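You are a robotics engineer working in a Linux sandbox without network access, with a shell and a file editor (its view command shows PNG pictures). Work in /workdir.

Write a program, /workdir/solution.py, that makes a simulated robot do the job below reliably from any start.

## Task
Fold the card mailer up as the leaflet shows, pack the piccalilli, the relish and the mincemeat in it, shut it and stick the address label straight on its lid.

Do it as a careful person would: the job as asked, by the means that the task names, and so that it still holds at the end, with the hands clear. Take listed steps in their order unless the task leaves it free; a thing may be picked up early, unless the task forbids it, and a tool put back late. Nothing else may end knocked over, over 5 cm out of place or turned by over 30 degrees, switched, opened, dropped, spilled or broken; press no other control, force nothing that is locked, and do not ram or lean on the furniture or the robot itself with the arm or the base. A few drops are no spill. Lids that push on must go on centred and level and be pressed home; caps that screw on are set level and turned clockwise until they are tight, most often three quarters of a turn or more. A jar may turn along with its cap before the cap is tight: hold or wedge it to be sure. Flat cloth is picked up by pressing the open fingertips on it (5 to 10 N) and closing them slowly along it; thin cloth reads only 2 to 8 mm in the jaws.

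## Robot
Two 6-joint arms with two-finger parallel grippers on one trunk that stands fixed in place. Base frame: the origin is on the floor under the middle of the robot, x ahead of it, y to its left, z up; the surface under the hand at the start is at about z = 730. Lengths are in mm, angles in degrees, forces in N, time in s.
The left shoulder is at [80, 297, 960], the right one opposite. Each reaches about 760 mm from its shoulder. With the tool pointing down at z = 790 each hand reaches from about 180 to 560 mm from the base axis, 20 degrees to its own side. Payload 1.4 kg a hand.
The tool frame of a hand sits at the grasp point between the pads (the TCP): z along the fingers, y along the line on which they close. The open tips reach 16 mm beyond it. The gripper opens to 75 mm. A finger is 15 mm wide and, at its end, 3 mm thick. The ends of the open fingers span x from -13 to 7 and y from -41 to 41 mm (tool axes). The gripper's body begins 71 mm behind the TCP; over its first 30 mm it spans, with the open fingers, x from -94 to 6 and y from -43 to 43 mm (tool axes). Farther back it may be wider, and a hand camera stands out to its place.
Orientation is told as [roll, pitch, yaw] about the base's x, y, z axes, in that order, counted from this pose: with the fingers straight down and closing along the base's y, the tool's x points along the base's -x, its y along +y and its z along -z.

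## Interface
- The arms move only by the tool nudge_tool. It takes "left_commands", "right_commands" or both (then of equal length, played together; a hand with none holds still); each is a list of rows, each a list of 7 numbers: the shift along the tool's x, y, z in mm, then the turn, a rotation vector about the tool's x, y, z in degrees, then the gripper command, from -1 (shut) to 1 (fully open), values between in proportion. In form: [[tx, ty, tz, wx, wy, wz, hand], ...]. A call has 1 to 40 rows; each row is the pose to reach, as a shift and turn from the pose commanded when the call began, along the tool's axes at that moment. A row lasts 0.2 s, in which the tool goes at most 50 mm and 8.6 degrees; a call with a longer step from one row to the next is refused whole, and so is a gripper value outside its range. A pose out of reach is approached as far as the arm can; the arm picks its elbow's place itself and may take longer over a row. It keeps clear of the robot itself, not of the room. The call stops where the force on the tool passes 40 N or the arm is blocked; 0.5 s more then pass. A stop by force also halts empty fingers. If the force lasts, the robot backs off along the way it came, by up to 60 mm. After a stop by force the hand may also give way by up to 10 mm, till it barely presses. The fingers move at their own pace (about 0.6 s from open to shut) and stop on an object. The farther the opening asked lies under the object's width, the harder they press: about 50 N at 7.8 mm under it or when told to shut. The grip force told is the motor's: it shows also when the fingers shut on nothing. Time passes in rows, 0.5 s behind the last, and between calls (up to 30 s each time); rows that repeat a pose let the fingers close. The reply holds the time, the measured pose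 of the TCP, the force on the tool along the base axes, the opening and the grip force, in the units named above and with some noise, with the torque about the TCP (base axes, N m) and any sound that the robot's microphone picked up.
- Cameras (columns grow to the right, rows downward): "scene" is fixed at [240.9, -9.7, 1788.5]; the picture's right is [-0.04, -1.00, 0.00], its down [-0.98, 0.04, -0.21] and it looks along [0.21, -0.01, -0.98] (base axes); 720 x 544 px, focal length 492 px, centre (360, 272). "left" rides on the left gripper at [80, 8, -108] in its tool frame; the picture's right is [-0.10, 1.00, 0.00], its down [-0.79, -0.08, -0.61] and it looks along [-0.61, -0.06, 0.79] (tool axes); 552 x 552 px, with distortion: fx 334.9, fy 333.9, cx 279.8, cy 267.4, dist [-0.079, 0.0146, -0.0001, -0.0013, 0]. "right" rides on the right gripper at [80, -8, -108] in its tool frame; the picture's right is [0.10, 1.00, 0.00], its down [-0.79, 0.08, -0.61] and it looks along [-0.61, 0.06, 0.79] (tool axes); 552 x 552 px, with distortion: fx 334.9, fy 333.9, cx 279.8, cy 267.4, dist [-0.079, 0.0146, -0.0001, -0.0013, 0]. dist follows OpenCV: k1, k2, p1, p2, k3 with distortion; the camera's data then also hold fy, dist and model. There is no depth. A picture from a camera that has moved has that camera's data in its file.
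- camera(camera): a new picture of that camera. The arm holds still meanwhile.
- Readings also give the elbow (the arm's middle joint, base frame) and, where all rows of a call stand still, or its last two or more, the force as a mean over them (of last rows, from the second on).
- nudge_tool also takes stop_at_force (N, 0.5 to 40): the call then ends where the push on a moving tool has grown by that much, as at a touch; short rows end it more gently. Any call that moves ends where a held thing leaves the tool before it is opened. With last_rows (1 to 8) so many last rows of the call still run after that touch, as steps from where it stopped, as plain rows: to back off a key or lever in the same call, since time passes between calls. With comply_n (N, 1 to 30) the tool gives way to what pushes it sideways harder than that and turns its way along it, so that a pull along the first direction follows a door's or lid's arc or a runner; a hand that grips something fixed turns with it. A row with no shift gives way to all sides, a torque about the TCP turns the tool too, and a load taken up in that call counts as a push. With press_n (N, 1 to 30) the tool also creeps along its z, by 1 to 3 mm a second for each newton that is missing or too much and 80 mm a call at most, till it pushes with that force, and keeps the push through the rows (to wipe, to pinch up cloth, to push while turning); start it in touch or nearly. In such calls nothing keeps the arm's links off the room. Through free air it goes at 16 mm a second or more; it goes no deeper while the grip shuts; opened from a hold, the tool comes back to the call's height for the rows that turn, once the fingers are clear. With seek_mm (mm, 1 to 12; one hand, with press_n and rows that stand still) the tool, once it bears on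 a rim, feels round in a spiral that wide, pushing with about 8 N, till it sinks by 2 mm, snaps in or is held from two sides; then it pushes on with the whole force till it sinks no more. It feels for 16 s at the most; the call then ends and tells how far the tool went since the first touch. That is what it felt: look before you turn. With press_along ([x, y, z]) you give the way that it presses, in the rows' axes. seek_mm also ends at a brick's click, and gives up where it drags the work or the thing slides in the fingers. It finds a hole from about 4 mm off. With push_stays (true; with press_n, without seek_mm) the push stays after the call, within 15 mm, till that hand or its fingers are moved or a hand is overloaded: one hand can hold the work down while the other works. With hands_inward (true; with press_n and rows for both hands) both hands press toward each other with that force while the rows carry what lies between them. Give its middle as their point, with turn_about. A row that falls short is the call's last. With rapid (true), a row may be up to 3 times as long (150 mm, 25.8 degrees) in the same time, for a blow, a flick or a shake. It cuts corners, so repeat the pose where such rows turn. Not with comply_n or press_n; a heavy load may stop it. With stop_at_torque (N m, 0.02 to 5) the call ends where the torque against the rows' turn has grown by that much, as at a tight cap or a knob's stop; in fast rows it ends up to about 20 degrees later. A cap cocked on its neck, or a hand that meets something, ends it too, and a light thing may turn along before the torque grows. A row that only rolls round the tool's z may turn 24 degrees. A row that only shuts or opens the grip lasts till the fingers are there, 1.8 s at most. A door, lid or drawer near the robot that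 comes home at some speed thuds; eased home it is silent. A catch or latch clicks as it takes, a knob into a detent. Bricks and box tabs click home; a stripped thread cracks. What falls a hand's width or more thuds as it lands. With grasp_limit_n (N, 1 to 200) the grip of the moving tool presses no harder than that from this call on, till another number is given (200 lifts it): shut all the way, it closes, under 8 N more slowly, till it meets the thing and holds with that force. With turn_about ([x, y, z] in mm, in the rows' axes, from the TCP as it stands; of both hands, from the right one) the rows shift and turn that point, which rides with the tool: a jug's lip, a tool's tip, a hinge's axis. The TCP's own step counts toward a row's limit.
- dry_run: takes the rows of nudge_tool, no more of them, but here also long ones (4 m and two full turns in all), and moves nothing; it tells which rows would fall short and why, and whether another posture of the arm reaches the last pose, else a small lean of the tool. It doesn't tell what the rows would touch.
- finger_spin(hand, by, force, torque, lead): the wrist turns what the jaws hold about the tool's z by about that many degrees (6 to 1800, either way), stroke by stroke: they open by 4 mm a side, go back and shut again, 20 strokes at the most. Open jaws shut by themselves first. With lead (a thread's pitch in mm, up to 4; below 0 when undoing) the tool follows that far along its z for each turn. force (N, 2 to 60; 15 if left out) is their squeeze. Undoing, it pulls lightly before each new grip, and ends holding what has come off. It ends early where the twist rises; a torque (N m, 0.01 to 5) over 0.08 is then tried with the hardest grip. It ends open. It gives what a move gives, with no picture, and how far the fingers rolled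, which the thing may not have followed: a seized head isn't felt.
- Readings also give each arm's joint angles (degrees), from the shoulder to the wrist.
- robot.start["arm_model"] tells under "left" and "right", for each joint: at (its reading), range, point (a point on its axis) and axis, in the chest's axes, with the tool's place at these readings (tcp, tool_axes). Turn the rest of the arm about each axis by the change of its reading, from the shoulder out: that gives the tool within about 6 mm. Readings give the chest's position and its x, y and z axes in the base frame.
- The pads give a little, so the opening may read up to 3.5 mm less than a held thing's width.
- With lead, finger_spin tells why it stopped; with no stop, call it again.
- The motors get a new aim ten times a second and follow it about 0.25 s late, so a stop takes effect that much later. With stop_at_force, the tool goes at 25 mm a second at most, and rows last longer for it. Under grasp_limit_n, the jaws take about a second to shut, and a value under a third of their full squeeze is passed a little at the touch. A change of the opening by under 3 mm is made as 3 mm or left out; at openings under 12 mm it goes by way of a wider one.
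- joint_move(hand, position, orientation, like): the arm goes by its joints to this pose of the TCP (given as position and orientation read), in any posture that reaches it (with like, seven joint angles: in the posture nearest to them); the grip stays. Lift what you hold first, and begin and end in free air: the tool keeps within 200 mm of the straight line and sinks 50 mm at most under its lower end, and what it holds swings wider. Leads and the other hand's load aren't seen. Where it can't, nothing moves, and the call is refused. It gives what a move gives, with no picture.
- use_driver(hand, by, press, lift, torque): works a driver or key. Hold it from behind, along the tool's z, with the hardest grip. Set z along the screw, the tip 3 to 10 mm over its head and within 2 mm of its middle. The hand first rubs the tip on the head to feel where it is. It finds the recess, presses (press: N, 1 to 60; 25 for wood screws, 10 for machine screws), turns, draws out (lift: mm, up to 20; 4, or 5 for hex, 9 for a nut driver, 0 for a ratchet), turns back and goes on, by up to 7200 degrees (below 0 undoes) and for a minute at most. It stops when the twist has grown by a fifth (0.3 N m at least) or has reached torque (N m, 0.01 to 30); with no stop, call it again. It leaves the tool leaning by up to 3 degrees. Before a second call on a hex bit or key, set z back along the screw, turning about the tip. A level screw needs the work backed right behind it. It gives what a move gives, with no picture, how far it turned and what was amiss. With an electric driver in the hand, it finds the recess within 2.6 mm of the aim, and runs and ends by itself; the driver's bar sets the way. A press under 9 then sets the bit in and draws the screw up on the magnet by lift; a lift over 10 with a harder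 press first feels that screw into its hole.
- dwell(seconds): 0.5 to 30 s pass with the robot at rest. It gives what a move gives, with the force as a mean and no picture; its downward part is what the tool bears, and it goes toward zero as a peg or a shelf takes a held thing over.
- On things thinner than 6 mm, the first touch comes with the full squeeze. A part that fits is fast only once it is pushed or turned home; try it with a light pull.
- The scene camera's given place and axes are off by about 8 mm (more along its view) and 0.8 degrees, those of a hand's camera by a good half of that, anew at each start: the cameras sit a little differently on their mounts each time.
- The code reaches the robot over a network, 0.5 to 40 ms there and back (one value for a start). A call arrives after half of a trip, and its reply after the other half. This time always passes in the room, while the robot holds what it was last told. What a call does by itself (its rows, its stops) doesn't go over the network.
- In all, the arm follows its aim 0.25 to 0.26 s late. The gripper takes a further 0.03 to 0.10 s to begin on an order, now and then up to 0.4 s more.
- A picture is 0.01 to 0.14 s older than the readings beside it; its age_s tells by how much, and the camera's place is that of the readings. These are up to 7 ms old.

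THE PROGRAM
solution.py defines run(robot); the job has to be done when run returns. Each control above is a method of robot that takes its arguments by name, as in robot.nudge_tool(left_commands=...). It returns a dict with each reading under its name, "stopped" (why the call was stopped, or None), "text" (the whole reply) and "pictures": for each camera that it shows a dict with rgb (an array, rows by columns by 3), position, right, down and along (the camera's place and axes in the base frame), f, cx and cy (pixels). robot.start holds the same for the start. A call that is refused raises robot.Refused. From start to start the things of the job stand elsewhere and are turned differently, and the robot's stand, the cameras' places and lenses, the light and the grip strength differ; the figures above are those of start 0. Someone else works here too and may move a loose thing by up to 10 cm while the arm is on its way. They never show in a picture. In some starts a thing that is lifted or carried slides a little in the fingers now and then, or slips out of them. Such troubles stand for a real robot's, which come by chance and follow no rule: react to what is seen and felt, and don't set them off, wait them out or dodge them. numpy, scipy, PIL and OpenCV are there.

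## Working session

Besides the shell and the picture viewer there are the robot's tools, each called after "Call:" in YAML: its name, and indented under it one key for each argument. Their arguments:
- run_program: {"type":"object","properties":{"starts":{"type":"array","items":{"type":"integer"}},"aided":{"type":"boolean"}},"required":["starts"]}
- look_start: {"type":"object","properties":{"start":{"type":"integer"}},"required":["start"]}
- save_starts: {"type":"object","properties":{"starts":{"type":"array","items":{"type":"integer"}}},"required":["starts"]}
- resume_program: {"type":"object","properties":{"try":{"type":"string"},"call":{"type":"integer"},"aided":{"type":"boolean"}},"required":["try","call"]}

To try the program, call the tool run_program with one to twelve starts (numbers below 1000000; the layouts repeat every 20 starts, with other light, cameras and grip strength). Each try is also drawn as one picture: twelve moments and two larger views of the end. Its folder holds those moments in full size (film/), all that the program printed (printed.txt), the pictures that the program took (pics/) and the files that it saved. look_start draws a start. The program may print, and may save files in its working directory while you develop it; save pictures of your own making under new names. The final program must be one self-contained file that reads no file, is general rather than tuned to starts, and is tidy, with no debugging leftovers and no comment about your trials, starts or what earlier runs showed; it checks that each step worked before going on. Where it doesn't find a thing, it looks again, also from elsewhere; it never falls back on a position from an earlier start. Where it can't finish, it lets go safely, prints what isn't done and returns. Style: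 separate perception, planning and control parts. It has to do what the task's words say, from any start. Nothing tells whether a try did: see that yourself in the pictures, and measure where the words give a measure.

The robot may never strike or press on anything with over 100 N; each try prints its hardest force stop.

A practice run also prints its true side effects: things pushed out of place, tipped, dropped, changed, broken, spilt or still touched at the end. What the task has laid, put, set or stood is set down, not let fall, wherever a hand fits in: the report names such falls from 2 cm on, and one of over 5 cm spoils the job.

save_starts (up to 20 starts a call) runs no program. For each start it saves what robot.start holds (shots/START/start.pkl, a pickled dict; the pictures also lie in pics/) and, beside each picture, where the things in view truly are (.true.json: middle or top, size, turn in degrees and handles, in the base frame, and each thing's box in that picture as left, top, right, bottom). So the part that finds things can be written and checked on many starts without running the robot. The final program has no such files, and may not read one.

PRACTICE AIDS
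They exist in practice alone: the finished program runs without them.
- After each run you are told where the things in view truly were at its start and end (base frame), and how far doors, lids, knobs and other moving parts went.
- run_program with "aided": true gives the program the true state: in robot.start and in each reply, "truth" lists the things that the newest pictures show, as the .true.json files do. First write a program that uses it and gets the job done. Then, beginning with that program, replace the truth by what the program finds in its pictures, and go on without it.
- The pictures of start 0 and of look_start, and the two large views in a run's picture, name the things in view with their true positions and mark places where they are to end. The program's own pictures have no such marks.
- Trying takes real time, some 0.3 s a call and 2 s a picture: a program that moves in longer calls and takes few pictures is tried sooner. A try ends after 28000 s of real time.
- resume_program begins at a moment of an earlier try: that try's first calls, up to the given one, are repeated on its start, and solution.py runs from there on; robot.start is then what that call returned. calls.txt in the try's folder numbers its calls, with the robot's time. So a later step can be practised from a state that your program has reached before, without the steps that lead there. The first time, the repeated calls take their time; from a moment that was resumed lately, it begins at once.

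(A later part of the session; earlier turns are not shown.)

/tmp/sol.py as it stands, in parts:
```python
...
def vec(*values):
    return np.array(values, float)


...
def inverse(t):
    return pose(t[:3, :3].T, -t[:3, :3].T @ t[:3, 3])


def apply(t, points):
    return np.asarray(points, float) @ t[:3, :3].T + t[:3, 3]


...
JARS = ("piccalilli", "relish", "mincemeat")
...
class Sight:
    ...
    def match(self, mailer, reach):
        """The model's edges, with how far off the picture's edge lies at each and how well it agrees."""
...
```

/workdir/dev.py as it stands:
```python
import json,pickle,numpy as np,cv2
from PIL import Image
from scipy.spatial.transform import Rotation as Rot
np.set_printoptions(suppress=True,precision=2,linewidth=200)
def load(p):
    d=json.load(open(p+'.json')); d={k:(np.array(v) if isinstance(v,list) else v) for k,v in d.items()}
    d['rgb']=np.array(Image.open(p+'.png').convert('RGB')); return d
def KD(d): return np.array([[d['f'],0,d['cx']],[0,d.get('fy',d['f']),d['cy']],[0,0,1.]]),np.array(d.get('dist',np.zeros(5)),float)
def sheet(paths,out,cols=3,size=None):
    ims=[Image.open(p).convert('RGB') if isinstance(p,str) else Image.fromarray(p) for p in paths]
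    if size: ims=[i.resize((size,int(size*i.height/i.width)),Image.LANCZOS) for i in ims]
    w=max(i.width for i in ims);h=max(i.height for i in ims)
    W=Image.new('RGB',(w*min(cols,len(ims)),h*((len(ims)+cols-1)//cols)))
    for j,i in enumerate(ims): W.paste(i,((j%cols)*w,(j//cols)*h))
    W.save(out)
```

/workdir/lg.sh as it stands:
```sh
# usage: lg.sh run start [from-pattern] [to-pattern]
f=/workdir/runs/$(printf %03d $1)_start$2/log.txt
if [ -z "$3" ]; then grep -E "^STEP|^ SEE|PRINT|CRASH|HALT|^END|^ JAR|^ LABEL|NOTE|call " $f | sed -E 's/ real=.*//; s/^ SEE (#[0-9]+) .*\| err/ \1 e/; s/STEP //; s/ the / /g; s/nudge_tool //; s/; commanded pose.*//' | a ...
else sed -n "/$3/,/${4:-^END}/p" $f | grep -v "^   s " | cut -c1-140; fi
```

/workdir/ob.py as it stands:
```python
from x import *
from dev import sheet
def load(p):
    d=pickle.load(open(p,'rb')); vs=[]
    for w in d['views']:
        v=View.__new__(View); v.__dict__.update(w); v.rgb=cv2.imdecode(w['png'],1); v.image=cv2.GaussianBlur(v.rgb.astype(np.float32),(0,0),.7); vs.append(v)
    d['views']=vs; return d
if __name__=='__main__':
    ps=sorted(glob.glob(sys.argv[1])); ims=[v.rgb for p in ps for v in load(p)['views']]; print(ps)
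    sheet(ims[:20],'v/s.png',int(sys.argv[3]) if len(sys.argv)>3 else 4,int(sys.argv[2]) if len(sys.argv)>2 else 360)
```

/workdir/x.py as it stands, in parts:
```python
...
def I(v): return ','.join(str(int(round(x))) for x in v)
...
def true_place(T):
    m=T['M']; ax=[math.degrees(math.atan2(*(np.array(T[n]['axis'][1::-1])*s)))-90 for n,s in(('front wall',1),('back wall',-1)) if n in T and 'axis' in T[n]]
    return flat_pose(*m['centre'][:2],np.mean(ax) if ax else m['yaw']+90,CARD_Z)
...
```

```bash
cd /workdir && for s in 20 30 34 36; do echo == $s; sh lg.sh 80 $s "STEP fold the right wall" "SEE" | grep -E "took|roll|squeeze|rub|pressed|click" | sed -E 's/t=[0-9]+ //; s/ M[-0-9,]+//; s/nudge_tool//' | cut -c1-90 | sed -n '1p;6,20p'; done; echo; sh lg.sh 80 24 "STEP fold the right wall #313" "SEE" | head -40
```

```text
== 20
  took l -48,49,23 m 4,1,4 F 0,-2,-3 w3 bw=84 fw=89 lid=3
   roll r -20,-107,23 m -4,-2,0 F 1,3,-3 w72 rin=13 rwt=36
   roll r -24,-97,11 m -8,1,-3 F 1,0,-2 w62 rin=12 rwt=81
   roll r -20,-93,11 m -3,4,1 F 1,0,-4 w53 rin=23 rwt=91
   roll r -19,-95,6 m -2,2,-1 F 0,0,-2 w41 rbe=89 rfe=89 rin=51 row=88 rwt=92
   roll r -14,-93,7 m 3,4,2 F 0,-1,-3 w26 rbe=90 rin=68 row=89 rwt=93
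  squeeze r -13,-86,8 m 2,4,2 F 0,0,-1 w9 rfe=90 rin=109 row=90 rwt=72
   call 240  heard: click
  rub r -11,-85,8 m 3,4,2 F 0,0,-5 w10 rbe=89 rfe=89 rin=100 rwt=80
  pressed r -11,-87,56 m -3,1,-1 F 0,0,-11 w4 rin=97 rwt=82
== 30
== 34
  took l -47,45,22 m 5,-3,3 F 0,0,0 w2 y-90 bw=83 fw=89 lbe=90 rfe=73
   roll r -20,-103,21 m -3,-2,-2 F 0,2,-2 w72 fw=89 rin=13 rwt=38
   roll r -24,-95,12 m -8,0,-2 F 1,1,-3 w62 rin=12 rwt=81
   roll r -19,-90,10 m -3,3,0 F 1,0,-4 w53 rin=28 rwt=87
   roll r -17,-90,7 m 0,3,0 F 0,-1,-3 w40 rin=51 rwt=90
   roll r -17,-89,4 m -1,4,-1 F 0,-1,-2 w26 lfe=71 rbe=89 rfe=89 rin=70 row=89 rwt=91
  squeeze r -17,-84,6 m -4,2,0 F 2,0,-1 w8 t3 fw=88 rbe=90 rfe=90 rin=109 row=90 rwt=71
  rub r -14,-83,4 m -1,3,-2 F -1,-1,-3 w10 y-88 t0 rfe=89 rin=100 rwt=79
  squeeze r -14,-84,4 m 0,2,-2 F -1,0,2 w8 rbe=89 rin=101 rwt=80
  rub r -15,-82,5 m 0,4,-1 F -1,-1,-3 w10 rbe=90 rin=100
   call 328  heard: click
  squeeze r -15,-83,5 m -1,3,-1 F -1,0,0 w8 rbe=89
  pressed r -11,-86,55 m -4,-1,-2 F 0,0,-11 w5 rin=97 rwt=82
== 36
  took l -48,46,21 m 3,-2,2 F 0,0,-1 w2 y-89 t1 bw=82 fw=89
   roll r -20,-102,21 m 0,-3,-2 F 0,3,-4 w72 rin=13 rwt=40
   roll r -24,-93,13 m -4,-1,-1 F 1,1,-5 w62 rin=15 rwt=78
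   roll r -20,-91,11 m 0,1,1 F 1,1,-7 w53 rbe=93 rin=31 rwt=85
   roll r -19,-90,8 m 1,1,1 F 0,0,-4 w40 rbe=91 rin=52 row=89 rwt=90
   roll r -18,-90,6 m 2,1,1 F 0,0,-3 w26 rbe=89 rin=70 rwt=91
  squeeze r -18,-84,7 m 2,0,1 F 0,0,0 w8 rbe=90 rin=108 row=90 rwt=72
   call 350  heard: click
  rub r -19,-83,4 m 0,1,-2 F -1,0,-2 w10 rin=100 rwt=81
  pressed r -16,-84,55 m -4,-1,-2 F 0,0,-11 w5 

STEP fold the right wall #313 t=758 real=1058 cpu=47
   plan l 21 |-90/24/-90 |-2/52/84 0/15/0 |-40/12/20
  took t=767 l -49,60,21 m 3,0,2 F 0,-1,-2 w2 M358,-2,741 y-91 t1 bw=77 fw=89 lid=2
  carry t=768 l -48,58,20 m 4,-2,1 F 0,0,0 w2 M358,-3,741 y-90 t0
  carry t=775 l -47,58,21 m 4,-2,2 F 0,0,-4 w2 M359,-2,741 rbe=74 rin=73 row=48 rwt=31
   roll t=776 r -26,-106,23 m -8,-8,-10 F 1,1,0 w75 M360,-2,741 rbe=80 row=63
   roll t=777 r -23,-105,15 m -5,-6,-8 F 0,0,0 w75 M360,-1,741 y-89 rbe=75 row=53
   roll t=779 r -24,-103,7 m -6,-4,-7 F 0,0,0 w62 rbe=73 row=51
   roll t=780 r -21,-103,6 m -3,-6,-4 F 0,0,-1 w53 y-90 rbe=75 rin=90 row=55 rwt=23
   roll t=781 r -19,-96,9 m -1,1,2 F 1,0,-6 w51 M360,0,740 y-89 rbe=98 rin=110 row=66 rwt=2
   roll t=782 r -19,-86,11 m -1,12,6 F 2,-1,-7 w51 rbe=125 row=77
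  squeeze t=784 r -13,-71,14 m 4,18,8 F 0,-2,-3 w51 M364,-2,742 y-87 t2 fw=87 rbe=138 rin=111 row=81
  rub t=790 r -10,-72,16 m 7,17,10 F 1,-1,-8 w51 M368,-3,742 y-88 fw=86 rbe=135 row=80
  squeeze t=792 r -9,-73,15 m 2,19,9 F 1,-2,-4 w51 M370,-3,743 fw=85 rbe=137 rin=112 row=81
  rub t=798 r -8,-72,17 m 3,20,11 F 1,-2,-9 w51 M371,-3,743 rbe=132 row=80
  squeeze t=800 r -8,-73,16 m 1,20,10 F 2,-2,-4 w51 fw=84 rbe=133
  rub t=806 r -6,-73,17 m 3,21,11 F 2,-2,-9 w50 M372,-3,743 rbe=131 row=79
  squeeze t=808 r -6,-74,16 m 1,20,10 F 2,-2,-5 w50 M373,-3,743 rbe=132 row=80
  rub t=814 r -5,-72,16 m 2,21,10 F 2,-2,-9 w50 rbe=131 row=79
  released t=817 r -15,-88,62 m 9,5,-7 F -2,-1,6 w50 M367,-21,767 y-89 t17 fw=88 low=17 rbe=86 row=65
  pressed t=825 r -37,-90,53 m -35,10,-4 F 4,-2,-8 w50 M368,-38,762 y-109 t12 fw=74 low=11 rbe=83 rfe=107 rin=118 row=70 rwt=-6
 SEE #354 M419,-49,790 y-130 t75 bw=75 fw=69 lfe=87 rbe=80 rfe=89 rin=72 rlw=7 row=52 rwt=7 | err 71,0,11 fw~43 bw~38 lid~5 lfe~11 lbe~93 ll
```

```bash
cd /workdir && cat > sw.py <<'E'
import glob,re,sys
for f in sorted(glob.glob('runs/*/log.txt')):
    if int(f[5:8])<int(sys.argv[1]): continue
    st={}; cur=None
    for l in open(f):
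        for k,v in re.findall(r'\b([a-z]+)=(-?\d+)',l): st[k]=int(v)
        m=re.match(r'STEP fold the (\w+) wall',l)
        if m and m[1] in('left','right'): cur=m[1][0]; out=[f[5:8]+'/'+f.split('start')[1].split('/')[0],cur]; n=0; sq=0; click=None; continue
        if not cur: continue
        w=l.split()
        if w[0]=='took': out.append(f"bw{st.get('bw')} be{st.get(cur+'be')} fe{st.get(cur+'fe')} |")
        if w[0]=='roll':
            n+=1
            if n in(5,6,7): out.append(f"{','.join(w[3].split(',')[1:])} {st.get(cur+'wt')}/{st.get(cur+'in')} e{st.get(cur+'be')} |")
        if w[0]=='squeeze':
            sq+=1
            if sq==1: out.append(f"sq {st.get(cur+'wt')}/{st.get(cur+'in')}")
        if 'click' in l and click is None: click=sq
        if w[0] in('SEE','STEP','END','PRINT'): print(*out,'click',click); cur=None
E
python sw.py 66
```

```text
078/7 r bw72 be90 fe73 | click None
078/7 r bw70 be90 fe86 | click None
078/7 r click None
079/12 r bw83 be87 fe92 | -99,19 42/13 e91 | -91,10 83/12 e90 | -88,10 89/27 e90 | sq 72/108 click 1
079/12 l bw88 be88 fe90 | 101,22 38/13 e90 | 93,11 82/12 e90 | 91,11 99/13 e90 | sq 72/108 click 1
079/3 r bw82 be88 fe92 | -100,22 38/13 e91 | -90,12 70/22 e90 | -88,11 75/41 e90 | sq 72/109 click 4
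079/3 l bw88 be94 fe92 | 101,18 43/13 e94 | 90,9 84/11 e94 | 88,9 99/17 e94 | sq 72/109 click 1
079/7 r bw83 be88 fe72 | -104,20 38/13 e90 | -95,11 82/12 e90 | -91,11 88/26 e90 | sq 73/107 click 1
079/7 l bw88 be90 fe74 | 105,20 42/13 e90 | 95,10 83/12 e90 | 93,8 99/16 e90 | sq 70/110 click 1
080/20 r bw84 be88 fe73 | -107,23 36/13 e90 | -97,11 81/12 e90 | -93,11 91/23 e90 | sq 72/109 click 1
080/20 l bw88 be88 fe77 | 101,22 40/13 e90 | 94,10 82/12 e90 | 92,8 99/16 e90 | sq 72/108 click 1
080/24 r bw82 be62 fe92 | -100,21 42/13 e94 | -91,14 62/32 e99 | -89,12 59/59 e98 | sq 55/124 click None
080/24 r bw77 be75 fe90 | -96,9 2/110 e98 | -86,11 2/110 e125 | sq 2/111 click None
080/34 r bw83 be89 fe73 | -103,21 38/13 e90 | -95,12 81/12 e90 | -90,10 87/28 e90 | sq 71/109 click 2
080/34 l bw88 be90 fe71 | 107,20 44/12 e90 | 96,11 83/12 e90 | 95,8 99/16 e90 | sq 71/109 click 1
080/36 r bw82 be92 fe90 | -102,21 40/13 e92 | -93,13 78/15 e92 | -91,11 85/31 e93 | sq 72/108 click 1
080/36 l bw88 be84 fe94 | 101,22 40/13 e90 | 92,11 83/12 e90 | 91,9 99/16 e90 | sq 76/104 click 1
080/37 r bw84 be87 fe73 | -97,23 37/13 e90 | -90,12 80/12 e90 | -86,12 91/25 e92 | sq 71/109 click 1
```

```bash
cd /workdir && sh lg.sh 80 37 | grep -v "^ JAR" | head -24; grep -n "STEP" runs/080_start37/log.txt | sed -n 5,12p
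```

```text
 NOTE blank [np.float32(0.3633591)]
 NOTE agreeing [np.int64(12), np.int64(13)]
 LABEL True err -1,0,4,0 0
move relish aside #70 t=162
raise front edge #86 t=184 #101 e -1,0,0 
raise lid #101 t=217 #115 e -1,0,0 
fold front wall #115 t=261 #135 e -1,0,0 
draw blank #135 t=309 #148 e -7,0,0 fw~93 lid~9 tf~4 llw~-11 rlw~-13
fold back wall #148 t=340 #174 e -10,-1,0 fw~97 bw~77 lid~17 lbe~-17 low~21 rbe~-18
fold right ears #174 t=422 #197 e -1,0,0 low~2
fold right ears #197 t=485 #220 e -2,0,0 
fold left ears #220 t=543 #243 e -2,-1,0 lin~-4
right back wall #243 t=603 #259 e -1,1,0 
fold right wall #259 t=648
   call 280 heard: click
   call 282 right hand out of reach, approached as far as arm can: row 2 (row 2: arm would meet robot's body; short by 14.0 mm and 1.0 degrees) #296 e
fold front wall #296 t=717
PRINT Could not fold front wall: right hand has no room at [ 387. -111.  777.]. #300 e -2,32,0 lid~-2 lfe~-9 lbe~80 llw~92 low~19 lwt~35 lin~35 rbe~-6
fold right ears #300 t=726 #315 e -1,35,0 bw~98 lid~-3 lfe~11 lbe~99 llw~98 low~24 lwt~42 lin~42 rfe~26 rbe~-7 rlw~60 row~41 rwt~45
fold right ears #315 t=770
   call 318 right hand out of reach, approached as far as arm can: row 34 (row 34: arm would meet robot's body; short by 5.0 mm and 3.0 degrees)
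   call 327 right hand out of reach, approached as far as arm can: row 2 (row 2: arm would meet other arm; short by 6.0 mm and 0.0 degrees)
PRINT Could not fold right ears: right hand cannot reach [306. -13. 800.].
41:STEP draw the blank #135 t=309 real=460 cpu=17
47:STEP fold the back wall #148 t=340 real=505 cpu=19
63:STEP fold the right ears #174 t=422 real=617 cpu=24
76:STEP fold the right ears #197 t=485 real=709 cpu=31
89:STEP fold the left ears #220 t=543 real=783 cpu=37
102:STEP right the back wall #243 t=603 real=861 cpu=45
111:STEP fold the right wall #259 t=648 real=912 cpu=47
134:STEP fold the front wall #296 t=717 real=1050 cpu=50
```

```bash
cd /workdir && sed -n '41,46p;62,76p;111,133p' runs/080_start37/log.txt | cut -c1-220 | grep -v "^   s "; python ob.py 'runs/080_start37/mailer0[12][479][468].pkl' 400 4
```

```text
STEP draw the blank #135 t=309 real=460 cpu=17
   plan l 0 |-90/0/0
  took t=326 l -49,24,23 m 3,0,4 F 0,0,-1 w2 M387,7,741 t1 bw=41 fw=89
  carry t=327 l -36,24,21 m 15,0,2 F -2,-1,0 w2 M374,3,740 y-88 t0 bw=39 fw=87
 SEE #148 M374,3,740 y-88 t0  | err -7,0,0 fw~93 lid~9 tf~4 llw~-11 rlw~-13
 JAR #148 minc 637,303,739  fit 5 err -24,-19,3 tilt 20
 JAR #174 minc 638,302,739  fit 4 err -23,-19,3 tilt 20
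STEP fold the right ears #174 t=422 real=617 cpu=24
   plan l 42 |-120/20/-60 |-60/12/20 -60/22/60 |-0/22/140 -80/32/80
  hold t=433 l -2,53,3 m -2,3,1 F 0,-1,-18 w0 bw=86 fw=78 lbe=-9 lid=7
  set t=450 r -54,-79,14 m -15,-13,-7 F 4,8,-3 w44 rfe=24
  off t=452 r -45,-99,67 m -3,4,-2 F 0,-2,1 w44 M373,3,740 rfe=11
  set t=473 r 45,-62,21 m 2,1,1 F 0,0,1 w44 bw=76 rbe=12
  off t=475 r 29,-105,68 m 4,3,-1 F -1,-1,1 w44 rbe=24
 SEE #197 M373,3,740 y-89 t0 lbe=-9 lid=7 rbe=24 rfe=11 | err -1,0,0 low~2
 JAR #197 minc 638,302,739  fit inf err -23,-19,3 tilt 20
STEP fold the right ears #197 t=485 real=709 cpu=31
STEP fold the right wall #259 t=648 real=912 cpu=47
   plan l 54 |-90/24/-90 |-2/52/84 0/25/0 |-60/12/20
  took t=658 l -50,59,21 m 2,-1,2 F 0,0,-2 w2 M365,4,741 y-90 bw=84 fw=90 lbe=84 lfe=88 lid=7
  carry t=659 l -46,61,21 m 6,1,2 F -1,0,-1 w2 M364,3,740 y-89 fw=89
  carry t=661 l -51,65,16 m 1,5,-3 F 0,0,1 w2 M359,9,759 t9 fw=85 low=4
  carry t=669 l -50,67,22 m 1,7,3 F 0,-2,-7 w3 M362,11,740 y-87 t0 fw=88 rfe=74 rin=14 row=20 rwt=25
   roll t=670 r -24,-134,7 m -3,-6,-10 F 0,0,2 w28 M362,11,741 y-88 fw=89 rfe=86 row=50 rwt=9
   roll t=672 r -20,-140,23 m 0,-6,-7 F 0,1,2 w54 fw=90 rfe=88 row=72 rwt=10
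   roll t=673 r -18,-135,35 m 2,-4,-3 F 0,1,1 w72 M362,11,740 rbe=88 rfe=89 rin=4 row=82 rwt=13
   roll t=674 r -24,-111,32 m -3,-1,-1 F 0,1,0 w72 rbe=90 rfe=90 rin=8 row=90 rwt=19
   roll t=676 r -24,-97,23 m -4,-2,0 F 1,3,-4 w72 rin=13 rwt=37
   roll t=677 r -27,-90,12 m -6,-1,-2 F 1,1,-5 w62 rin=12 rwt=80
   roll t=678 r -24,-86,12 m -3,2,2 F 2,1,-6 w53 rbe=92 rin=25 rwt=91
   roll t=680 r -22,-85,8 m -2,2,1 F 1,0,-5 w40 rbe=89 rin=45 rwt=94
   roll t=682 r -21,-85,6 m 0,2,1 F 0,0,-4 w24 rfe=89 rin=69 row=89 rwt=93
  squeeze t=684 r -22,-79,7 m -3,0,1 F 1,0,-1 w9 M362,11,743 t3 fw=89 rbe=90 rfe=90 rin=109 row=90 rwt=71
   call 280 nudge_tool heard: click
  rub t=691 r -18,-78,8 m 1,1,2 F 0,0,-5 w13 M362,10,740 t0 rbe=89 rfe=89 rin=96 rwt=83
   call 282 nudge_tool right hand out of reach, approached as far as the arm can: row 2 (row 2: the arm would meet the robot's body; short by 14.0 mm and 1.0 degrees)
  released t=693 r -27,-84,20 m 0,0,0 F 0,0,-1 w30 M361,10,740 y-89
  pressed t=703 r -62,-110,36 m -51,-32,-20 F 3,4,-5 w20 M352,-37,749 y-109 t10 fw=81 low=3 rfe=90 rin=99 rwt=82
 SEE #296 M440,-57,740 y-143 t0 bw=88 fw=88 lid=4 rbe=89 rfe=89 rin=98 row=90 rwt=81 | err 33,-8,25 fw~28 bw~94 lid~15 lfe~86 lbe~80 low~24 row~74 rwt~12 rin~12
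 JAR #296 minc 637,300,739  fit 4 err -23,-21,3 tilt 20
['runs/080_start37/mailer0148.pkl', 'runs/080_start37/mailer0174.pkl', 'runs/080_start37/mailer0296.pkl']
```

View /workdir/v/s.png

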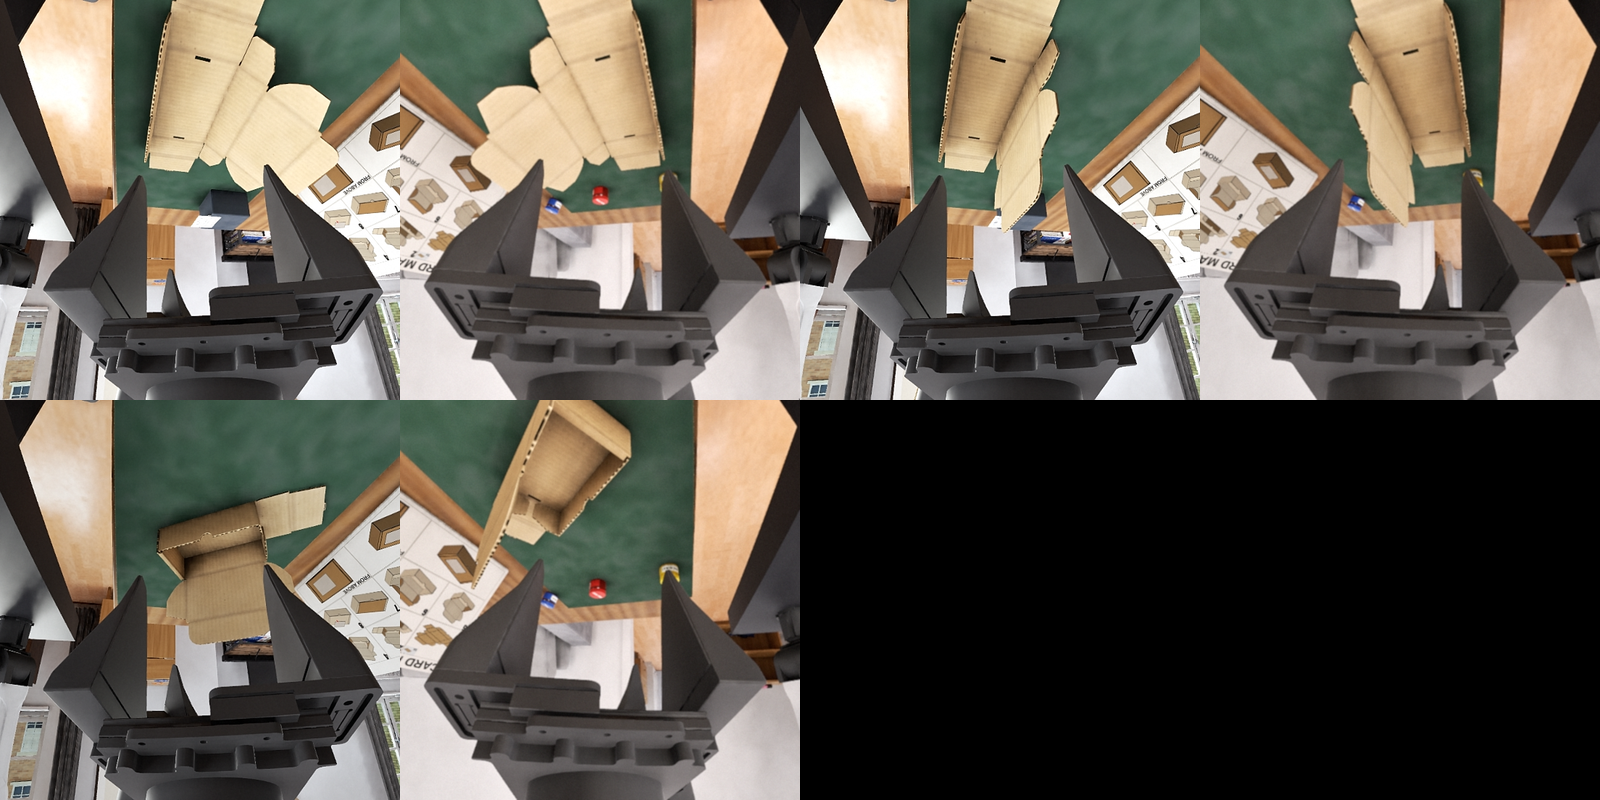

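```bash
cd /workdir && echo ==30; sh lg.sh 80 30 "STEP move" | grep -v "plan \|SEE" | sed -E 's/ real=.*//; s/; the commanded.*//; s/nudge_tool//' | head -34; echo ==34;  sh lg.sh 80 34 "STEP pack the minc" | grep -v "plan \|SEE" | sed -E 's/ real=.*//; s/; the commanded.*//; s/nudge_tool//' | head -24
```

```text
==30
STEP move the piccalilli aside #70 t=168
 JAR #72 picc 315,29,739  fit 3 err 0,-1,0 
 JAR #74 picc 315,28,740  fit 3 err 0,-2,1 
  gripped t=180 l -80,178,23 m -4,-2,-2 F 0,1,0 w41 M391,-155,740 y-91 t0
  set t=188 l 117,382,23 m 0,3,2 F 0,0,-4 w41 
 JAR #84 picc 515,226,740  fit 1 err 0,1,1 
STEP move the relish aside #84 t=190
 JAR #86 reli 356,141,739  fit 0 err 0,-1,0 
 JAR #88 reli 357,141,739  fit 0 err 1,-1,0 
  gripped t=204 l -33,290,26 m 3,-4,2 F 0,0,0 w41 
  set t=212 l 171,365,31 m -3,4,5 F 1,0,-5 w41 
 JAR #98 reli 561,206,739  fit 1 err 0,0,0 
STEP raise the front edge #98 t=215
  pinched t=231 r -39,-34,1 m -2,1,1 F 0,0,-28 w62 M390,-155,740
  rolled t=235 r -46,-34,1 m -9,2,1 F 0,0,-27 w54 fw=33
 JAR #113 minc 611,154,739  fit 2 err -11,-31,0 
 JAR #113 picc 509,202,739  fit 2 err -6,-24,0 
 JAR #113 reli 553,184,739  fit 1 err -8,-22,0 
STEP move the mincemeat aside #113 t=246
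 JAR #115 minc 621,186,739  fit 2 err -1,0,0 
 JAR #118 minc 624,185,737  fit 3 err 2,-1,-2 
  gripped t=262 l 228,344,22 m -1,0,-1 F 0,0,-1 w41 fw=12
  set t=267 l 189,383,22 m -1,3,-1 F 0,0,-3 w41 
 JAR #128 minc 584,224,737  fit 7 err 1,-1,-2 
STEP move the piccalilli aside #128 t=270
 JAR #130 picc 511,228,739  fit 2 err 1,0,0 
 JAR #134 picc 511,227,740  fit 3 err 1,0,1 
  gripped t=286 l 111,381,53 m -5,-2,9 F 1,0,-5 w0 
PRINT Could not move the piccalilli aside: the piccalilli is not in the hand.
 JAR #144 reli 549,174,739  fit 1 err -6,-24,0 
 JAR #144 picc 511,199,739  fit 3 err -7,-24,0 
STEP move the relish aside #144 t=298
 JAR #146 reli 555,198,739  fit 2 err 0,1,0 
 JAR #149 reli 555,198,740  fit 4 err 1,0,1 
==34
STEP pack the mincemeat #475 t=1103
 JAR #477 minc 607,214,739  fit 2 err -2,2,0 
 JAR #479 minc 608,219,739  fit 2 err -1,7,0 
 JAR #482 minc 607,216,738  fit 2 err -2,5,-1 
  gripped t=1119 l 239,223,25 m 9,1,3 F -1,0,-1 w39 y-89
  set t=1126 l 139,246,22 m -9,2,-4 F 1,0,-3 w39 
 JAR #492 minc 505,242,738  fit 1 err 0,-1,-1 
STEP pack the mincemeat #492 t=1128
 JAR #494 minc 501,243,739  fit 2 err -4,0,0 
 JAR #500 minc 504,245,738  fit 2 err -1,2,-1 
  gripped t=1150 l 125,247,20 m -1,-1,-3 F 0,0,0 w41 
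  set t=1166 l 1,53,27 m 4,6,2 F -1,-1,-4 w41 
 JAR #516 minc 375,53,738  fit 10 err -1,-1,-4 
 JAR #516 reli in -5,-40  fit 1 err -1,2,0 
 JAR #516 picc in 12,5  fit 5 err -1,1,0 
STEP pack the mincemeat #520 t=1180
 JAR #522 minc in 1,54  fit 13 err 0,-2,0 
CRASH Traceback (most recent call last):
  File "/workdir/x.py", line 164, in finish
    try: job.work(); job.withdraw()
         ~~~~~~~~^^
  File "/workdir/src/e_job.py", line 787, in work
    action()
    ~~~~~~^^
```

```bash
cd /workdir && sh lg.sh 80 36 "STEP pack the picc" "STEP fold the left wing" | grep -v "plan \|SEE" | sed -E 's/ real=.*//; s/; the commanded.*//; s/nudge_tool//' | grep -E "STEP|call|PRINT| in |set|gripped" | head -50; sed -n '/STEP shut/,/STEP stick/p' runs/080_start36/log.txt | cut -c1-120 | head -24
```

```text
STEP pack the piccalilli #419 t=1014
  gripped t=1036 l -122,289,24 m 0,-2,0 F 0,1,5 w41 M380,11,740 y-88 lbe=89 lfe=89
   call 430  stopped in row 9 (left hand): the held thing left the tool
PRINT Could not pack the piccalilli: the piccalilli is not in the hand.
STEP pack the piccalilli #441 t=1059
  gripped t=1080 l -107,272,22 m 0,1,-2 F -1,-1,3 w41 
  set t=1097 l 13,4,25 m -5,4,-1 F 1,0,-4 w41 rbe=89 rin=99
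 JAR #464 picc in 12,6  fit 1 err -1,2,0 
STEP pack the relish #468 t=1110
  gripped t=1130 l -27,320,24 m -1,1,-1 F 0,0,0 w41 
  set t=1147 l -5,-43,26 m -2,2,0 F 0,0,-4 w41 rfe=89 rwt=80
 JAR #491 reli in -5,-44  fit 2 err 0,0,0 
 JAR #491 picc in 14,4  fit 2 err 1,0,0 
STEP pack the mincemeat #495 t=1162
  gripped t=1176 l 147,266,21 m 0,1,-3 F -1,0,0 w41 y-87
  set t=1194 l 0,51,25 m 3,5,1 F 0,0,-4 w41 M379,9,740 y-88 bw=90
 JAR #518 minc in -1,47  fit 3 err 0,-3,0 
 JAR #518 reli in -6,-46  fit 2 err 0,0,0 
 JAR #518 picc in 12,0  fit 2 err 0,-2,0 
STEP fold the left wing #521 t=1200
STEP shut the lid #603 t=1354 real=1787 cpu=79
   plan l 26 |86/20/-94 |87/30/79 83/32/106
  hold t=1367 l 19,90,56 m -1,-2,3 F 0,0,-17 w0 bw=89 lbe=90 lfe=90
   s t=1373 r 78,-15,178 m 1,5,8 F 0,0,-1 w36 lid=-20 tf=52
   s t=1375 r 28,-25,159 m 2,-5,-5 F 0,0,-1 w36 bw=91 tf=72
   s t=1377 r -17,-26,136 m 1,-6,0 F 1,1,-2 w36 lid=26 tf=78
   s t=1378 r -40,-27,107 m -6,-7,-1 F 3,2,-4 w36 lid=46 tf=84
   s t=1380 r -44,-27,89 m -3,-7,1 F 5,2,-5 w36 lid=56 tf=99
   s t=1381 r -41,-19,73 m 2,1,0 F 5,2,-5 w36 lid=58 rlw=88 tf=111
   s t=1382 r -40,-19,63 m 6,1,5 F 5,2,-4 w36 lid=64 tf=115
   down t=1383 r -14,-14,78 m -3,6,3 F 1,3,-12 w36 lid=70 tf=102
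   down t=1384 r -13,-15,79 m 0,5,10 F 4,5,-16 w36 
   down t=1386 r -9,-14,79 m 5,5,15 F 2,6,-15 w36 fw=89 lid=72 tf=100
   down t=1387 r -7,-14,78 m 14,5,22 F 1,6,-16 w36 tf=99
  set t=1396 r -7,-12,78 m 14,7,21 F 1,6,-23 w36 fw=88
 SEE #630 M412,-4,740 y-92 t0 lfe=89 llw=92 low=90 lwt=91 lid=71 rfe=89 rin=99 rlw=88 row=90 rwt=80 tf=100 | err 0,2,0 l
STEP stick the label on #630 t=1408 real=1873 cpu=81
```

```bash
cd /workdir && sed -n '/STEP fold the left wing/,/STEP shut/p' runs/080_start36/log.txt | grep -E "STEP|M[0-9]| t[0-9]|call|plan" | cut -c1-110 | head -40; tail -1 runs/080_start36/log.txt | cut -c1-400; python - <<'E'
from ob import *
for p in sorted(glob.glob('runs/080_start36/mailer0[56]*.pkl')):
    d=pickle.load(open(p,'rb')); T=d['seen']
    print(p[-8:-4],[I(apply(inverse(true_place(T)),vec(*T[n]['centre'])))+('*' if n in d['fresh'] else '') for n in JARS])
E
python - <<'E'
import sys; sys.path.insert(0,'/workdir')
from dev import sheet
import cv2
sheet([cv2.imread(f'/workdir/shots/{s}/pics/000_scene.png')[:,:,::-1] for s in (1,10,12,14,17,5)],'/workdir/v/s.png',3,480)
E
```

```text
STEP fold the left wing #521 t=1200 real=1468 cpu=72
   plan r 4 |90/32/90 |-78/66/-99 -78/66/-99 |-68/34/-102 22/19/46
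  took t=1210 r -50,-48,21 m 1,0,2 F 0,0,-1 w2 M381,9,740 y-87 fw=90
  carry t=1211 r -50,-41,22 m 1,7,3 F 0,-1,1 w2 M379,2,742 y-86 t1
  carry t=1212 r -51,-39,22 m 0,9,3 F 0,-2,-12 w2 M378,2,740 t0 fw=89
 SEE #528 M378,2,740 y-86 t0 bw=90 fw=89 lfe=89 rbe=89 rfe=89 rin=99 row=90 rwt=80 | err 0,2,-1 llw~5 rwt~90 r
   s t=1238 l 57,74,110 m -4,-2,1 F 1,-2,1 w36 M378,1,740 llw=104 lid=-19
  off t=1250 l 84,117,145 m 7,0,3 F -1,0,0 w40 M379,2,740 bw=89 llw=92
 SEE #554 M379,2,740 y-86 t0 lin=88 llw=92 low=90 lwt=91 lid=-21 rin=99 row=90 rwt=80 | err -1,0,0 rwt~90 rin~
STEP fold the right wing #554 t=1261 real=1599 cpu=75
   plan l 6 |-90/40/-90 |76/67/100 76/67/100 |65/43/97 -21/26/-40
  took t=1270 l -50,35,21 m 2,-1,2 F 0,-1,-1 w2 M380,1,740 fw=90
  carry t=1273 l -53,26,23 m -1,-10,4 F 0,2,1 w2 M389,50,743 y-89 t2
  carry t=1274 l -52,27,23 m -1,-9,4 F 0,2,-13 w2 M388,50,742 t1
 SEE #562 M388,50,741 y-90 t1 bw=89 fw=90 lbe=89 lfe=89 lin=88 llw=92 low=90 lwt=91 rfe=89 rin=99 rwt=80 | err
  gripped t=1284 r 67,-106,110 m 0,-1,-1 F 0,0,0 w2 M387,51,740 y-90 t0 bw=90 rlw=16
  twisted t=1289 r 53,-69,116 m 2,-1,-2 F -1,0,0 w2 M388,52,741 y-89 lid=-20 rlw=114
  off t=1294 r 43,-111,153 m 2,2,-3 F -1,-1,2 w30 M388,52,740 rlw=56
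   s t=1304 r 63,-41,111 m -2,-1,3 F 1,1,0 w36 M388,53,740 rlw=134
  set t=1310 r 67,-40,110 m -2,0,3 F 1,0,0 w22 M388,52,740 lid=-22 rlw=154
  off t=1313 r 58,-88,132 m -22,30,-8 F 3,-12,6 w44 M395,35,748 y-96 t7 fw=91 low=89 lid=-28 rlw=110
 SEE #588 M411,-4,740 y-92 t0 llw=92 lwt=91 lid=-19 rbe=89 rfe=89 rin=99 rlw=90 row=90 rwt=80 | err 0,1,0 rwt~
STEP fold the tuck flap #588 t=1324 real=1742 cpu=78
   plan l 4 |-94/10/-94 |85/40/89 112/72/38
  hold t=1330 l -27,93,55 m -2,2,2 F 0,0,-15 w0 M411,-4,740 y-92 t0 fw=90 low=90 lid=-19
  off t=1347 r 76,-63,195 m 4,1,2 F -1,-1,1 w30 M412,-4,740 lid=-21 tf=50
 SEE #603 M412,-4,740 y-92 t0 lfe=89 llw=92 low=90 lwt=91 lid=-21 rin=99 rlw=90 row=90 rwt=80 tf=50 | err -1,1
STEP shut the lid #603 t=1354 real=1787 cpu=79
END #737 t=1632 real=2112 ['stick the label on'] M411,1,740 y-93 t0 bw=89 fw=88 lbe=89 lfe=89 lin=89 llw=92 low=89 lwt=91 lid=71 rbe=89 rfe=89 rin=99 rlw=88 row=90 rwt=80 tf=99 [('388,-19,761', 93.0, 0), ('380,-56,761', -44.0, 0), ('388,39,761', -93.0, 0), ('428,-7,808', -75.0, 20)]
0521 ['12,5,19*', '-6,-44,19*', '-1,52,19*']
0528 ['12,5,19*', '-6,-43,19*', '0,53,19*']
0554 ['12,4,19*', '-6,-44,19*', '-1,52,19*']
0562 ['12,5,20*', '-6,-43,21*', '-1,53,20*']
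0588 ['-23,-18,19*', '-27,-60,19*', '-25,37,19*']
0603 ['-23,-18,19*', '-28,-60,19*', '-26,37,19*']
0630 ['-24,-16,19*', '-28,-58,19*', '-25,37,19*']
0659 ['-22,-21,19', '-28,-58,19*', '-25,37,19*']
0685 ['-22,-21,19', '-28,-58,19*', '-25,37,19*']
```

View /workdir/v/s.png

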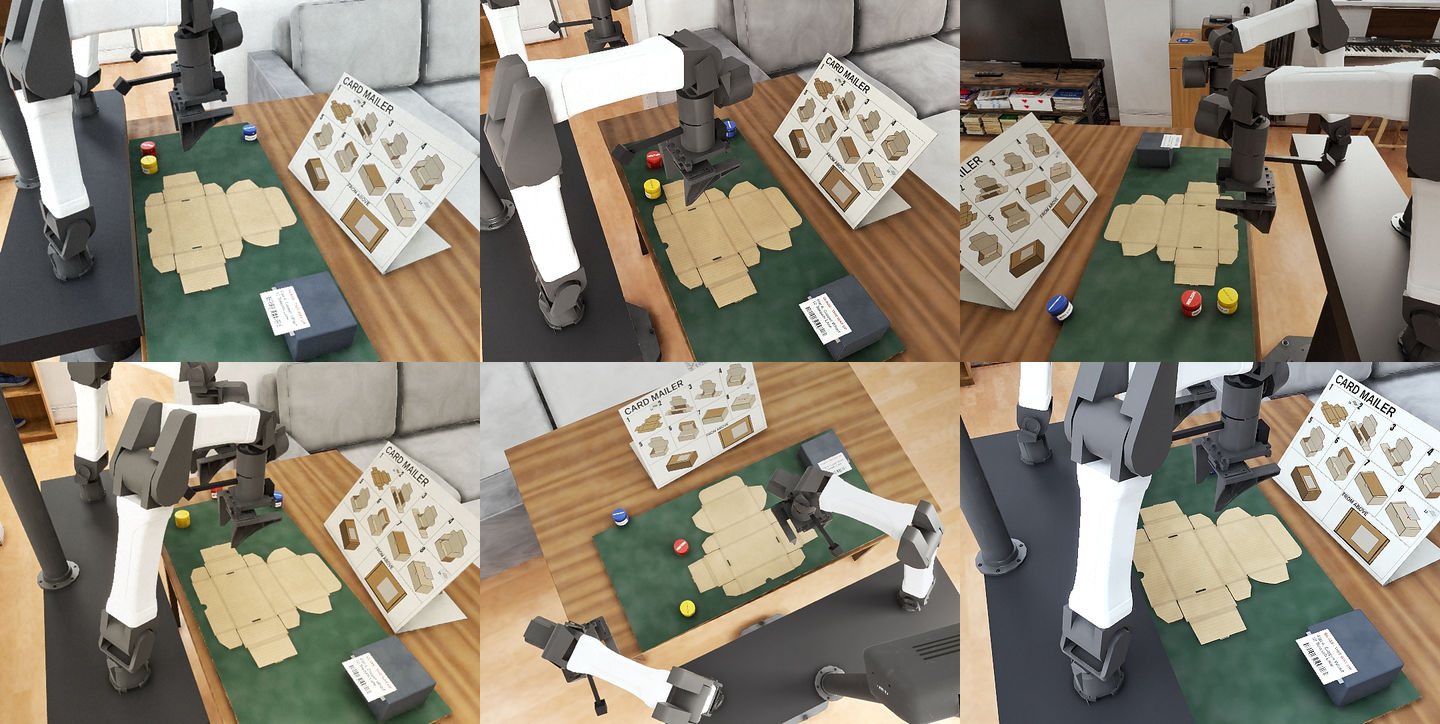

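```bash
cd /workdir && sed -n 1,261p src/b_see.py | grep -v '^$'
```

```text
# ======================================================================
# Perception
# ======================================================================
class View:
    """A picture with its lens and the place of its camera."""
    def __init__(self, data):
        self.rgb = np.asarray(data["rgb"])
        self.f = vec(data["f"], data.get("fy", data["f"]))
        self.centre = vec(data["cx"], data["cy"]) - 0.5
        self.dist = np.array(data.get("dist", np.zeros(5)), float)
        axes = np.array([data["right"], data["down"], data["along"]], float).T
        self.given = pose(Rotation.from_matrix(axes).as_matrix(), data["position"])
        self.pose = self.given
        self.image = cv2.GaussianBlur(self.rgb.astype(np.float32), (0, 0), 0.7)
    def project(self, points, camera=None):
        """Pixels of points in the room; those out of sight come far outside the picture."""
        p = apply(inverse(self.pose if camera is None else camera), points)
        depth = np.maximum(p[..., 2], 1e-3)
        x, y = p[..., 0] / depth, p[..., 1] / depth
        r2 = np.minimum(x * x + y * y, 4.0)
        k1, k2, p1, p2, k3 = self.dist
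        gain = 1 + r2 * (k1 + r2 * (k2 + r2 * k3))
        u = x * gain + 2 * p1 * x * y + p2 * (r2 + 2 * x * x)
        v = y * gain + p1 * (r2 + 2 * y * y) + 2 * p2 * x * y
        pixels = np.stack([u, v], -1) * self.f + self.centre
        return np.where((p[..., 2:] > 15) & (r2[..., None] < 4), pixels, -1e4)
    def rays(self, pixels):
        lens = np.array([[self.f[0], 0, self.centre[0]], [0, self.f[1], self.centre[1]], [0, 0, 1]])
        flat = cv2.undistortPoints(np.asarray(pixels, float).reshape(-1, 1, 2), lens, self.dist)[:, 0]
        return np.c_[flat, np.ones(len(flat))] @ self.pose[:3, :3].T
    def on_level(self, pixels, z):
        rays = self.rays(pixels)
        return self.pose[:3, 3] + rays * ((z - self.pose[2, 3]) / rays[:, 2:])
    def ground(self, z):
        """For each pixel, the point on a level that it shows; far away if it looks above it."""
        h, w = self.rgb.shape[:2]
        grid = np.mgrid[1.5:h:4, 1.5:w:4][::-1]
        rays = cv2.resize(self.rays(grid.reshape(2, -1).T).reshape(*grid.shape[1:], 3), (w, h))
        return self.pose[:3, 3] + rays * ((z - self.pose[2, 3]) / np.minimum(rays[..., 2:], -1e-3))
    def inside(self, pixels, margin=2):
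        h, w = self.rgb.shape[:2]
        return np.all((pixels >= margin) & (pixels <= vec(w - 1, h - 1) - margin), -1)
    def sample(self, pixels, image=None):
        p = np.asarray(pixels, np.float32)
        grid = p.reshape(-1, 1, 2) if p.ndim == 2 else p
        out = cv2.remap(self.image if image is None else image, grid[..., 0].copy(), grid[..., 1].copy(),
                        cv2.INTER_LINEAR)
        return out[:, 0] if p.ndim == 2 else out
def is_green(rgb):
    r, g, b = np.moveaxis(rgb + 4.0, -1, 0)
    return (g > 1.12 * r) & (g > 1.0 * b) & (g > 22)
def is_card(rgb):
    r, g, b = np.moveaxis(rgb + 4.0, -1, 0)
    return (r > 1.0 * g) & (r < 1.5 * g) & (g > 1.08 * b) & (g < 2.0 * b) & (r > 100)
BLANK = mirrored([(-93.7, 0.1), (-95, 5), (-98.8, 8.9), (-104, 10.3), (-104, 88), (-102, 88.1), (-100.5, 109.3),
                  (-86.1, 134.3), (-58.3, 134.3), (-52.9, 130), (-52.7, 143.8), (-48.9, 143.9), (-45.7, 200.7),
                  (-9.5, 200.7), (-9, 203.6), (9, 203.6), (9.5, 200.7), (45.7, 200.7), (48.9, 143.9), (52.7, 143.8),
                  (52.9, 130), (58.3, 134.3), (86.1, 134.3), (100.5, 109.3), (102, 87.4), (108.1, 86.9),
                  (111.4, 93.8), (117.3, 101.2), (126.4, 109.3), (137.3, 116.6), (148.5, 122.9), (181.4, 122.9),
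                  (196.4, 80.5), (202, 80), (202, 74.7), (227.9, 74.7), (235.8, 73.2), (243.1, 68.4),
                  (248.1, 61.2), (249.7, 52.4)])
def find_blank(view, z, centre, reach, yaws, cell=3.0):
    """The flat blank's pose on the level z, by matching its shape; and the share of it that agrees."""
    half = int((reach + 290) / cell)
    steps = np.arange(-half, half + 1) * cell
    gx, gy = np.meshgrid(centre[0] + steps, centre[1] + steps, indexing="ij")
    colours = view.sample(view.project(np.stack([gx, gy, np.full_like(gx, z)], -1)))
    card, green = is_card(colours).astype(np.float32), is_green(colours).astype(np.float32)
    size = int(290 / cell)
    best = (-np.inf, None)
    for yaw in yaws:
        shape = np.zeros((2 * size + 1, 2 * size + 1), np.uint8)
        corners = (BLANK @ turn(Z, yaw)[:2, :2].T / cell + size)[:, ::-1]
        cv2.fillPoly(shape, [np.round(corners * 16).astype(np.int32)], 1, shift=4)
        disc = cv2.getStructuringElement(cv2.MORPH_ELLIPSE, (11, 11))
        rim = (cv2.dilate(shape, disc) - shape).astype(np.float32)
        hem = (shape - cv2.erode(shape, disc)).astype(np.float32)
        score = (cv2.matchTemplate(green, rim - shape, cv2.TM_CCORR)
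                 + cv2.matchTemplate(card, hem - rim, cv2.TM_CCORR)) / (rim.sum() + hem.sum())
        i, j = np.unravel_index(score.argmax(), score.shape)
        if score[i, j] > best[0]:
            best = (score[i, j], flat_pose(gx[i + size, j + size], gy[i + size, j + size], yaw, z))
    return best[1], best[0]
def card_edges(view, points, tangents, outward, camera, reach):
    """Where card meets the green board near these model points: (indices, pixels, normals)."""
    pixels = view.project(points, camera)
    along = view.project(points + 0.5 * tangents, camera) - pixels
    normals = along[:, ::-1] * (1, -1) / np.maximum(np.linalg.norm(along, axis=1), 1e-9)[:, None]
    normals *= np.sign(np.sum(normals * (view.project(points + 0.5 * outward, camera) - pixels), 1))[:, None]
    steps = np.arange(-reach - 6, reach + 6.1, 0.5)
    lines = pixels[:, None] + steps[None, :, None] * normals[:, None]
    colours = view.sample(lines)
    red = colours[..., 0]
    drop = red[:, 10:-14] - red[:, 14:-10]
    good = is_card(colours[:, 6:-18]) & is_green(colours[:, 24:]) & view.inside(lines[:, 12:-12], 6)
    merit = np.where(good, drop * (1 - 0.3 * np.abs(steps[12:-12]) / reach), 0)
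    merit[:, [0, -1]] = 0
    at = merit.argmax(1)
    rows = np.flatnonzero((merit.max(1) > 12) & (at > 0))
    at = at[rows]
    a, b, c = drop[rows, at - 1], drop[rows, at], drop[rows, at + 1]
    peak = (b >= a) & (b >= c)
    offset = steps[12:-12][at] + 0.25 * (a - c) / np.minimum(a - 2 * b + c, -1e-6)
    rows = rows[peak]
    return rows, pixels[rows] + offset[peak, None] * normals[rows], normals[rows]
def fit_camera_to_blank(view, blank, camera):
    """The camera's pose that lays the blank's outline on the picture, with the edges used."""
    flat, direction = along_outline(BLANK, 4.0, 6.0)
    points = apply(blank, lift(flat))
    tangents = lift(direction) @ blank[:3, :3].T
    outward = np.cross(Z, tangents)
    for reach in (22, 12, 6, 3):
        rows, pixels, normals = card_edges(view, points, tangents, outward, camera, reach)
        if len(rows) < 40:
            return None
        def misfit(x):
            off = np.sum((view.project(points[rows], camera @ twist(x)) - pixels) * normals, 1)
            return np.r_[off, x[:3] / 60, x[3:] / 12]
        fit = least_squares(misfit, np.zeros(6), loss="soft_l1", f_scale=reach / 8)
        camera = camera @ twist(fit.x)
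    return camera, points[rows], pixels, normals, fit.fun[:-6]
def finger_tip(views, mount, guess):
    """The pixel of an open finger's end, from pictures in which card or board lies behind it."""
    view = views[0]
    centre = view.project(guess, mount)
    ahead = unit(centre - view.project(guess - 12 * Z, mount))
    across = ahead[::-1] * (1, -1)
    steps = np.arange(-30, 30.1, 0.25)
    grid = centre + steps[:, None, None] * ahead + steps[None, :, None] * across
    found = []
    for view in views:
        colours = view.sample(grid)
        behind = np.median(colours[-40:].reshape(-1, 3), 0)
        finger = ~(is_card(colours) | is_green(colours))
        if finger[-40:].mean() > 0.03 or not 0.1 < finger[:40].mean() < 0.8:
            continue
        _, parts = cv2.connectedComponents(cv2.morphologyEx(finger.astype(np.uint8), cv2.MORPH_OPEN, np.ones((9, 9))))
        part = parts == np.bincount(parts[:20].ravel())[1:].argmax() + 1 if parts[:20].any() else None
        if part is None:
            continue
        end = np.flatnonzero(part.any(1))[-1]
        if not 40 < end < len(steps) - 40 or part[end - 20:end].sum(1).max() > 48:
            continue
        middle = int(np.nonzero(part[end - 14:end - 4])[1].mean())
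        line = colours[end - 20:end + 24, middle - 2:middle + 3].mean(1)
        inner, outer = line[:6].mean(0), line[-6:].mean(0)
        if np.linalg.norm(inner - outer) < 25:
            continue
        reach = ((line - outer) @ (inner - outer)).sum() / np.sum((inner - outer) ** 2)
        band = colours[end - 14:end - 4, max(middle - 28, 0):middle + 29].mean(0)
        weight = np.linalg.norm(band - outer, axis=1) > 0.5 * np.linalg.norm(inner - outer)
        side = steps[max(middle - 28, 0) + np.flatnonzero(weight)].mean()
        found.append(centre + (steps[end - 20] + 0.25 * reach) * ahead + side * across)
    return np.median(found, 0) if found else None
class Calibration:
    """Where a hand truly is, given its joints' readings and the side on which their play lies."""
    GIVE = vec(0.065, 0.065, 0.065, 0.52, 0.52, 0.52)
    PRIOR = np.r_[[0] * 12, GIVE, -0.18, -0.06, -0.04, -0.08, -0.1, -0.15, [0] * 6]
    SPREAD = np.r_[[3.5] * 3, [0.4] * 3, [2.0] * 6, 0.5 * GIVE, [0.08] * 6, [6.0] * 3, [0.8] * 3]
    PIVOT = pose(None, (350, 0, 780))
    FINGER_ENDS = (vec(4.5, -38.5, 16.5), vec(4.5, 38.5, 16.5))
    def __init__(self, kin, mount):
        self.kin, self.given_mount = kin, mount
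        self.sightings, self.ends = [], None
        self.set(self.PRIOR)
    def set(self, x):
        self.x = x
        self.mount = self.given_mount @ twist(x[:6])
        self.offset, self.sag, self.play = x[6:12], x[12:18], x[18:24]
        self.stand = self.PIVOT @ twist(x[24:]) @ inverse(self.PIVOT)
    def link_angles(self, q, lead, weight=None):
        return q + self.offset + self.sag * (self.kin.weight(q) if weight is None else weight) + self.play * lead
    def motor_angles(self, q, lead):
        return q - self.offset - self.sag * self.kin.weight(q) - self.play * lead
    def tool(self, links):
        return self.stand @ self.kin.forward(links)
    def solve(self, tool):
        return self.kin.solve(inverse(self.stand) @ tool)
    def add(self, view, q, lead, blank):
        """Takes in a picture of the flat blank; tells whether the blank was found in it."""
        seen, score = find_blank(view, blank[2, 3], blank[:2, 3], 70, np.arange(-10, 10.1, 2.5) + yaw_of(blank))
        fit = fit_camera_to_blank(view, np.eye(4), inverse(seen) @ view.pose) if score > 0.15 else None
        if fit is None or len(fit[1]) < 70 or np.std(fit[4]) > 0.45:
            return False
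        camera, points, pixels, normals, misfit = fit
        slopes = np.array([np.sum((view.project(points, camera @ twist(step)) - pixels) * normals, 1) - misfit
                           for step in 0.01 * np.eye(6)]).T / 0.01
        doubt = np.linalg.inv(slopes.T @ slopes * 375 / len(points)) + np.diag([0.09] * 3 + [0.0025] * 3)
        self.sightings.append((q, lead, self.kin.weight(q), inverse(camera), np.linalg.cholesky(np.linalg.inv(doubt)).T))
        return True
    def misfit(self, x, blank):
        self.set(x)
        back = inverse(blank)
        parts = [scale @ untwist(seen @ back @ self.tool(self.link_angles(q, lead, weight)) @ self.mount)
                 for q, lead, weight, seen, scale in self.sightings]
        if self.ends is not None:
            view, pixels = self.ends
            parts.append((view.project(np.array(self.FINGER_ENDS), self.mount) - pixels).ravel() / 0.25)
        return np.concatenate(parts + [(x - self.PRIOR) / self.SPREAD])
    def agreeing(self, blank):
        """How many of the sightings fit a blank that lies here."""
        return np.sum(np.abs(self.misfit(self.x, blank)[:6 * len(self.sightings)]).reshape(-1, 6).max(1) < 8)
def yaw_of(t):
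    return math.degrees(math.atan2(t[1, 0], t[0, 0]))
def calibrate(calibrations, blank):
    """Fits the hands' calibrations to their sightings; returns the blank's pose that goes with them."""
    size = len(Calibration.PRIOR)
    def placed(x):
        return blank @ flat_pose(*x[:3])
    def misfit(x):
        return np.concatenate([x[:3] / (20, 20, 2)] + [c.misfit(x[3 + i * size:3 + (i + 1) * size], placed(x))
                                                       for i, c in enumerate(calibrations)])
    x = least_squares(misfit, np.r_[0, 0, 0, np.concatenate([c.x for c in calibrations])], max_nfev=8).x
    x = least_squares(misfit, x, loss="soft_l1", f_scale=1.5, max_nfev=12).x
    misfit(x)
    return placed(x)
```

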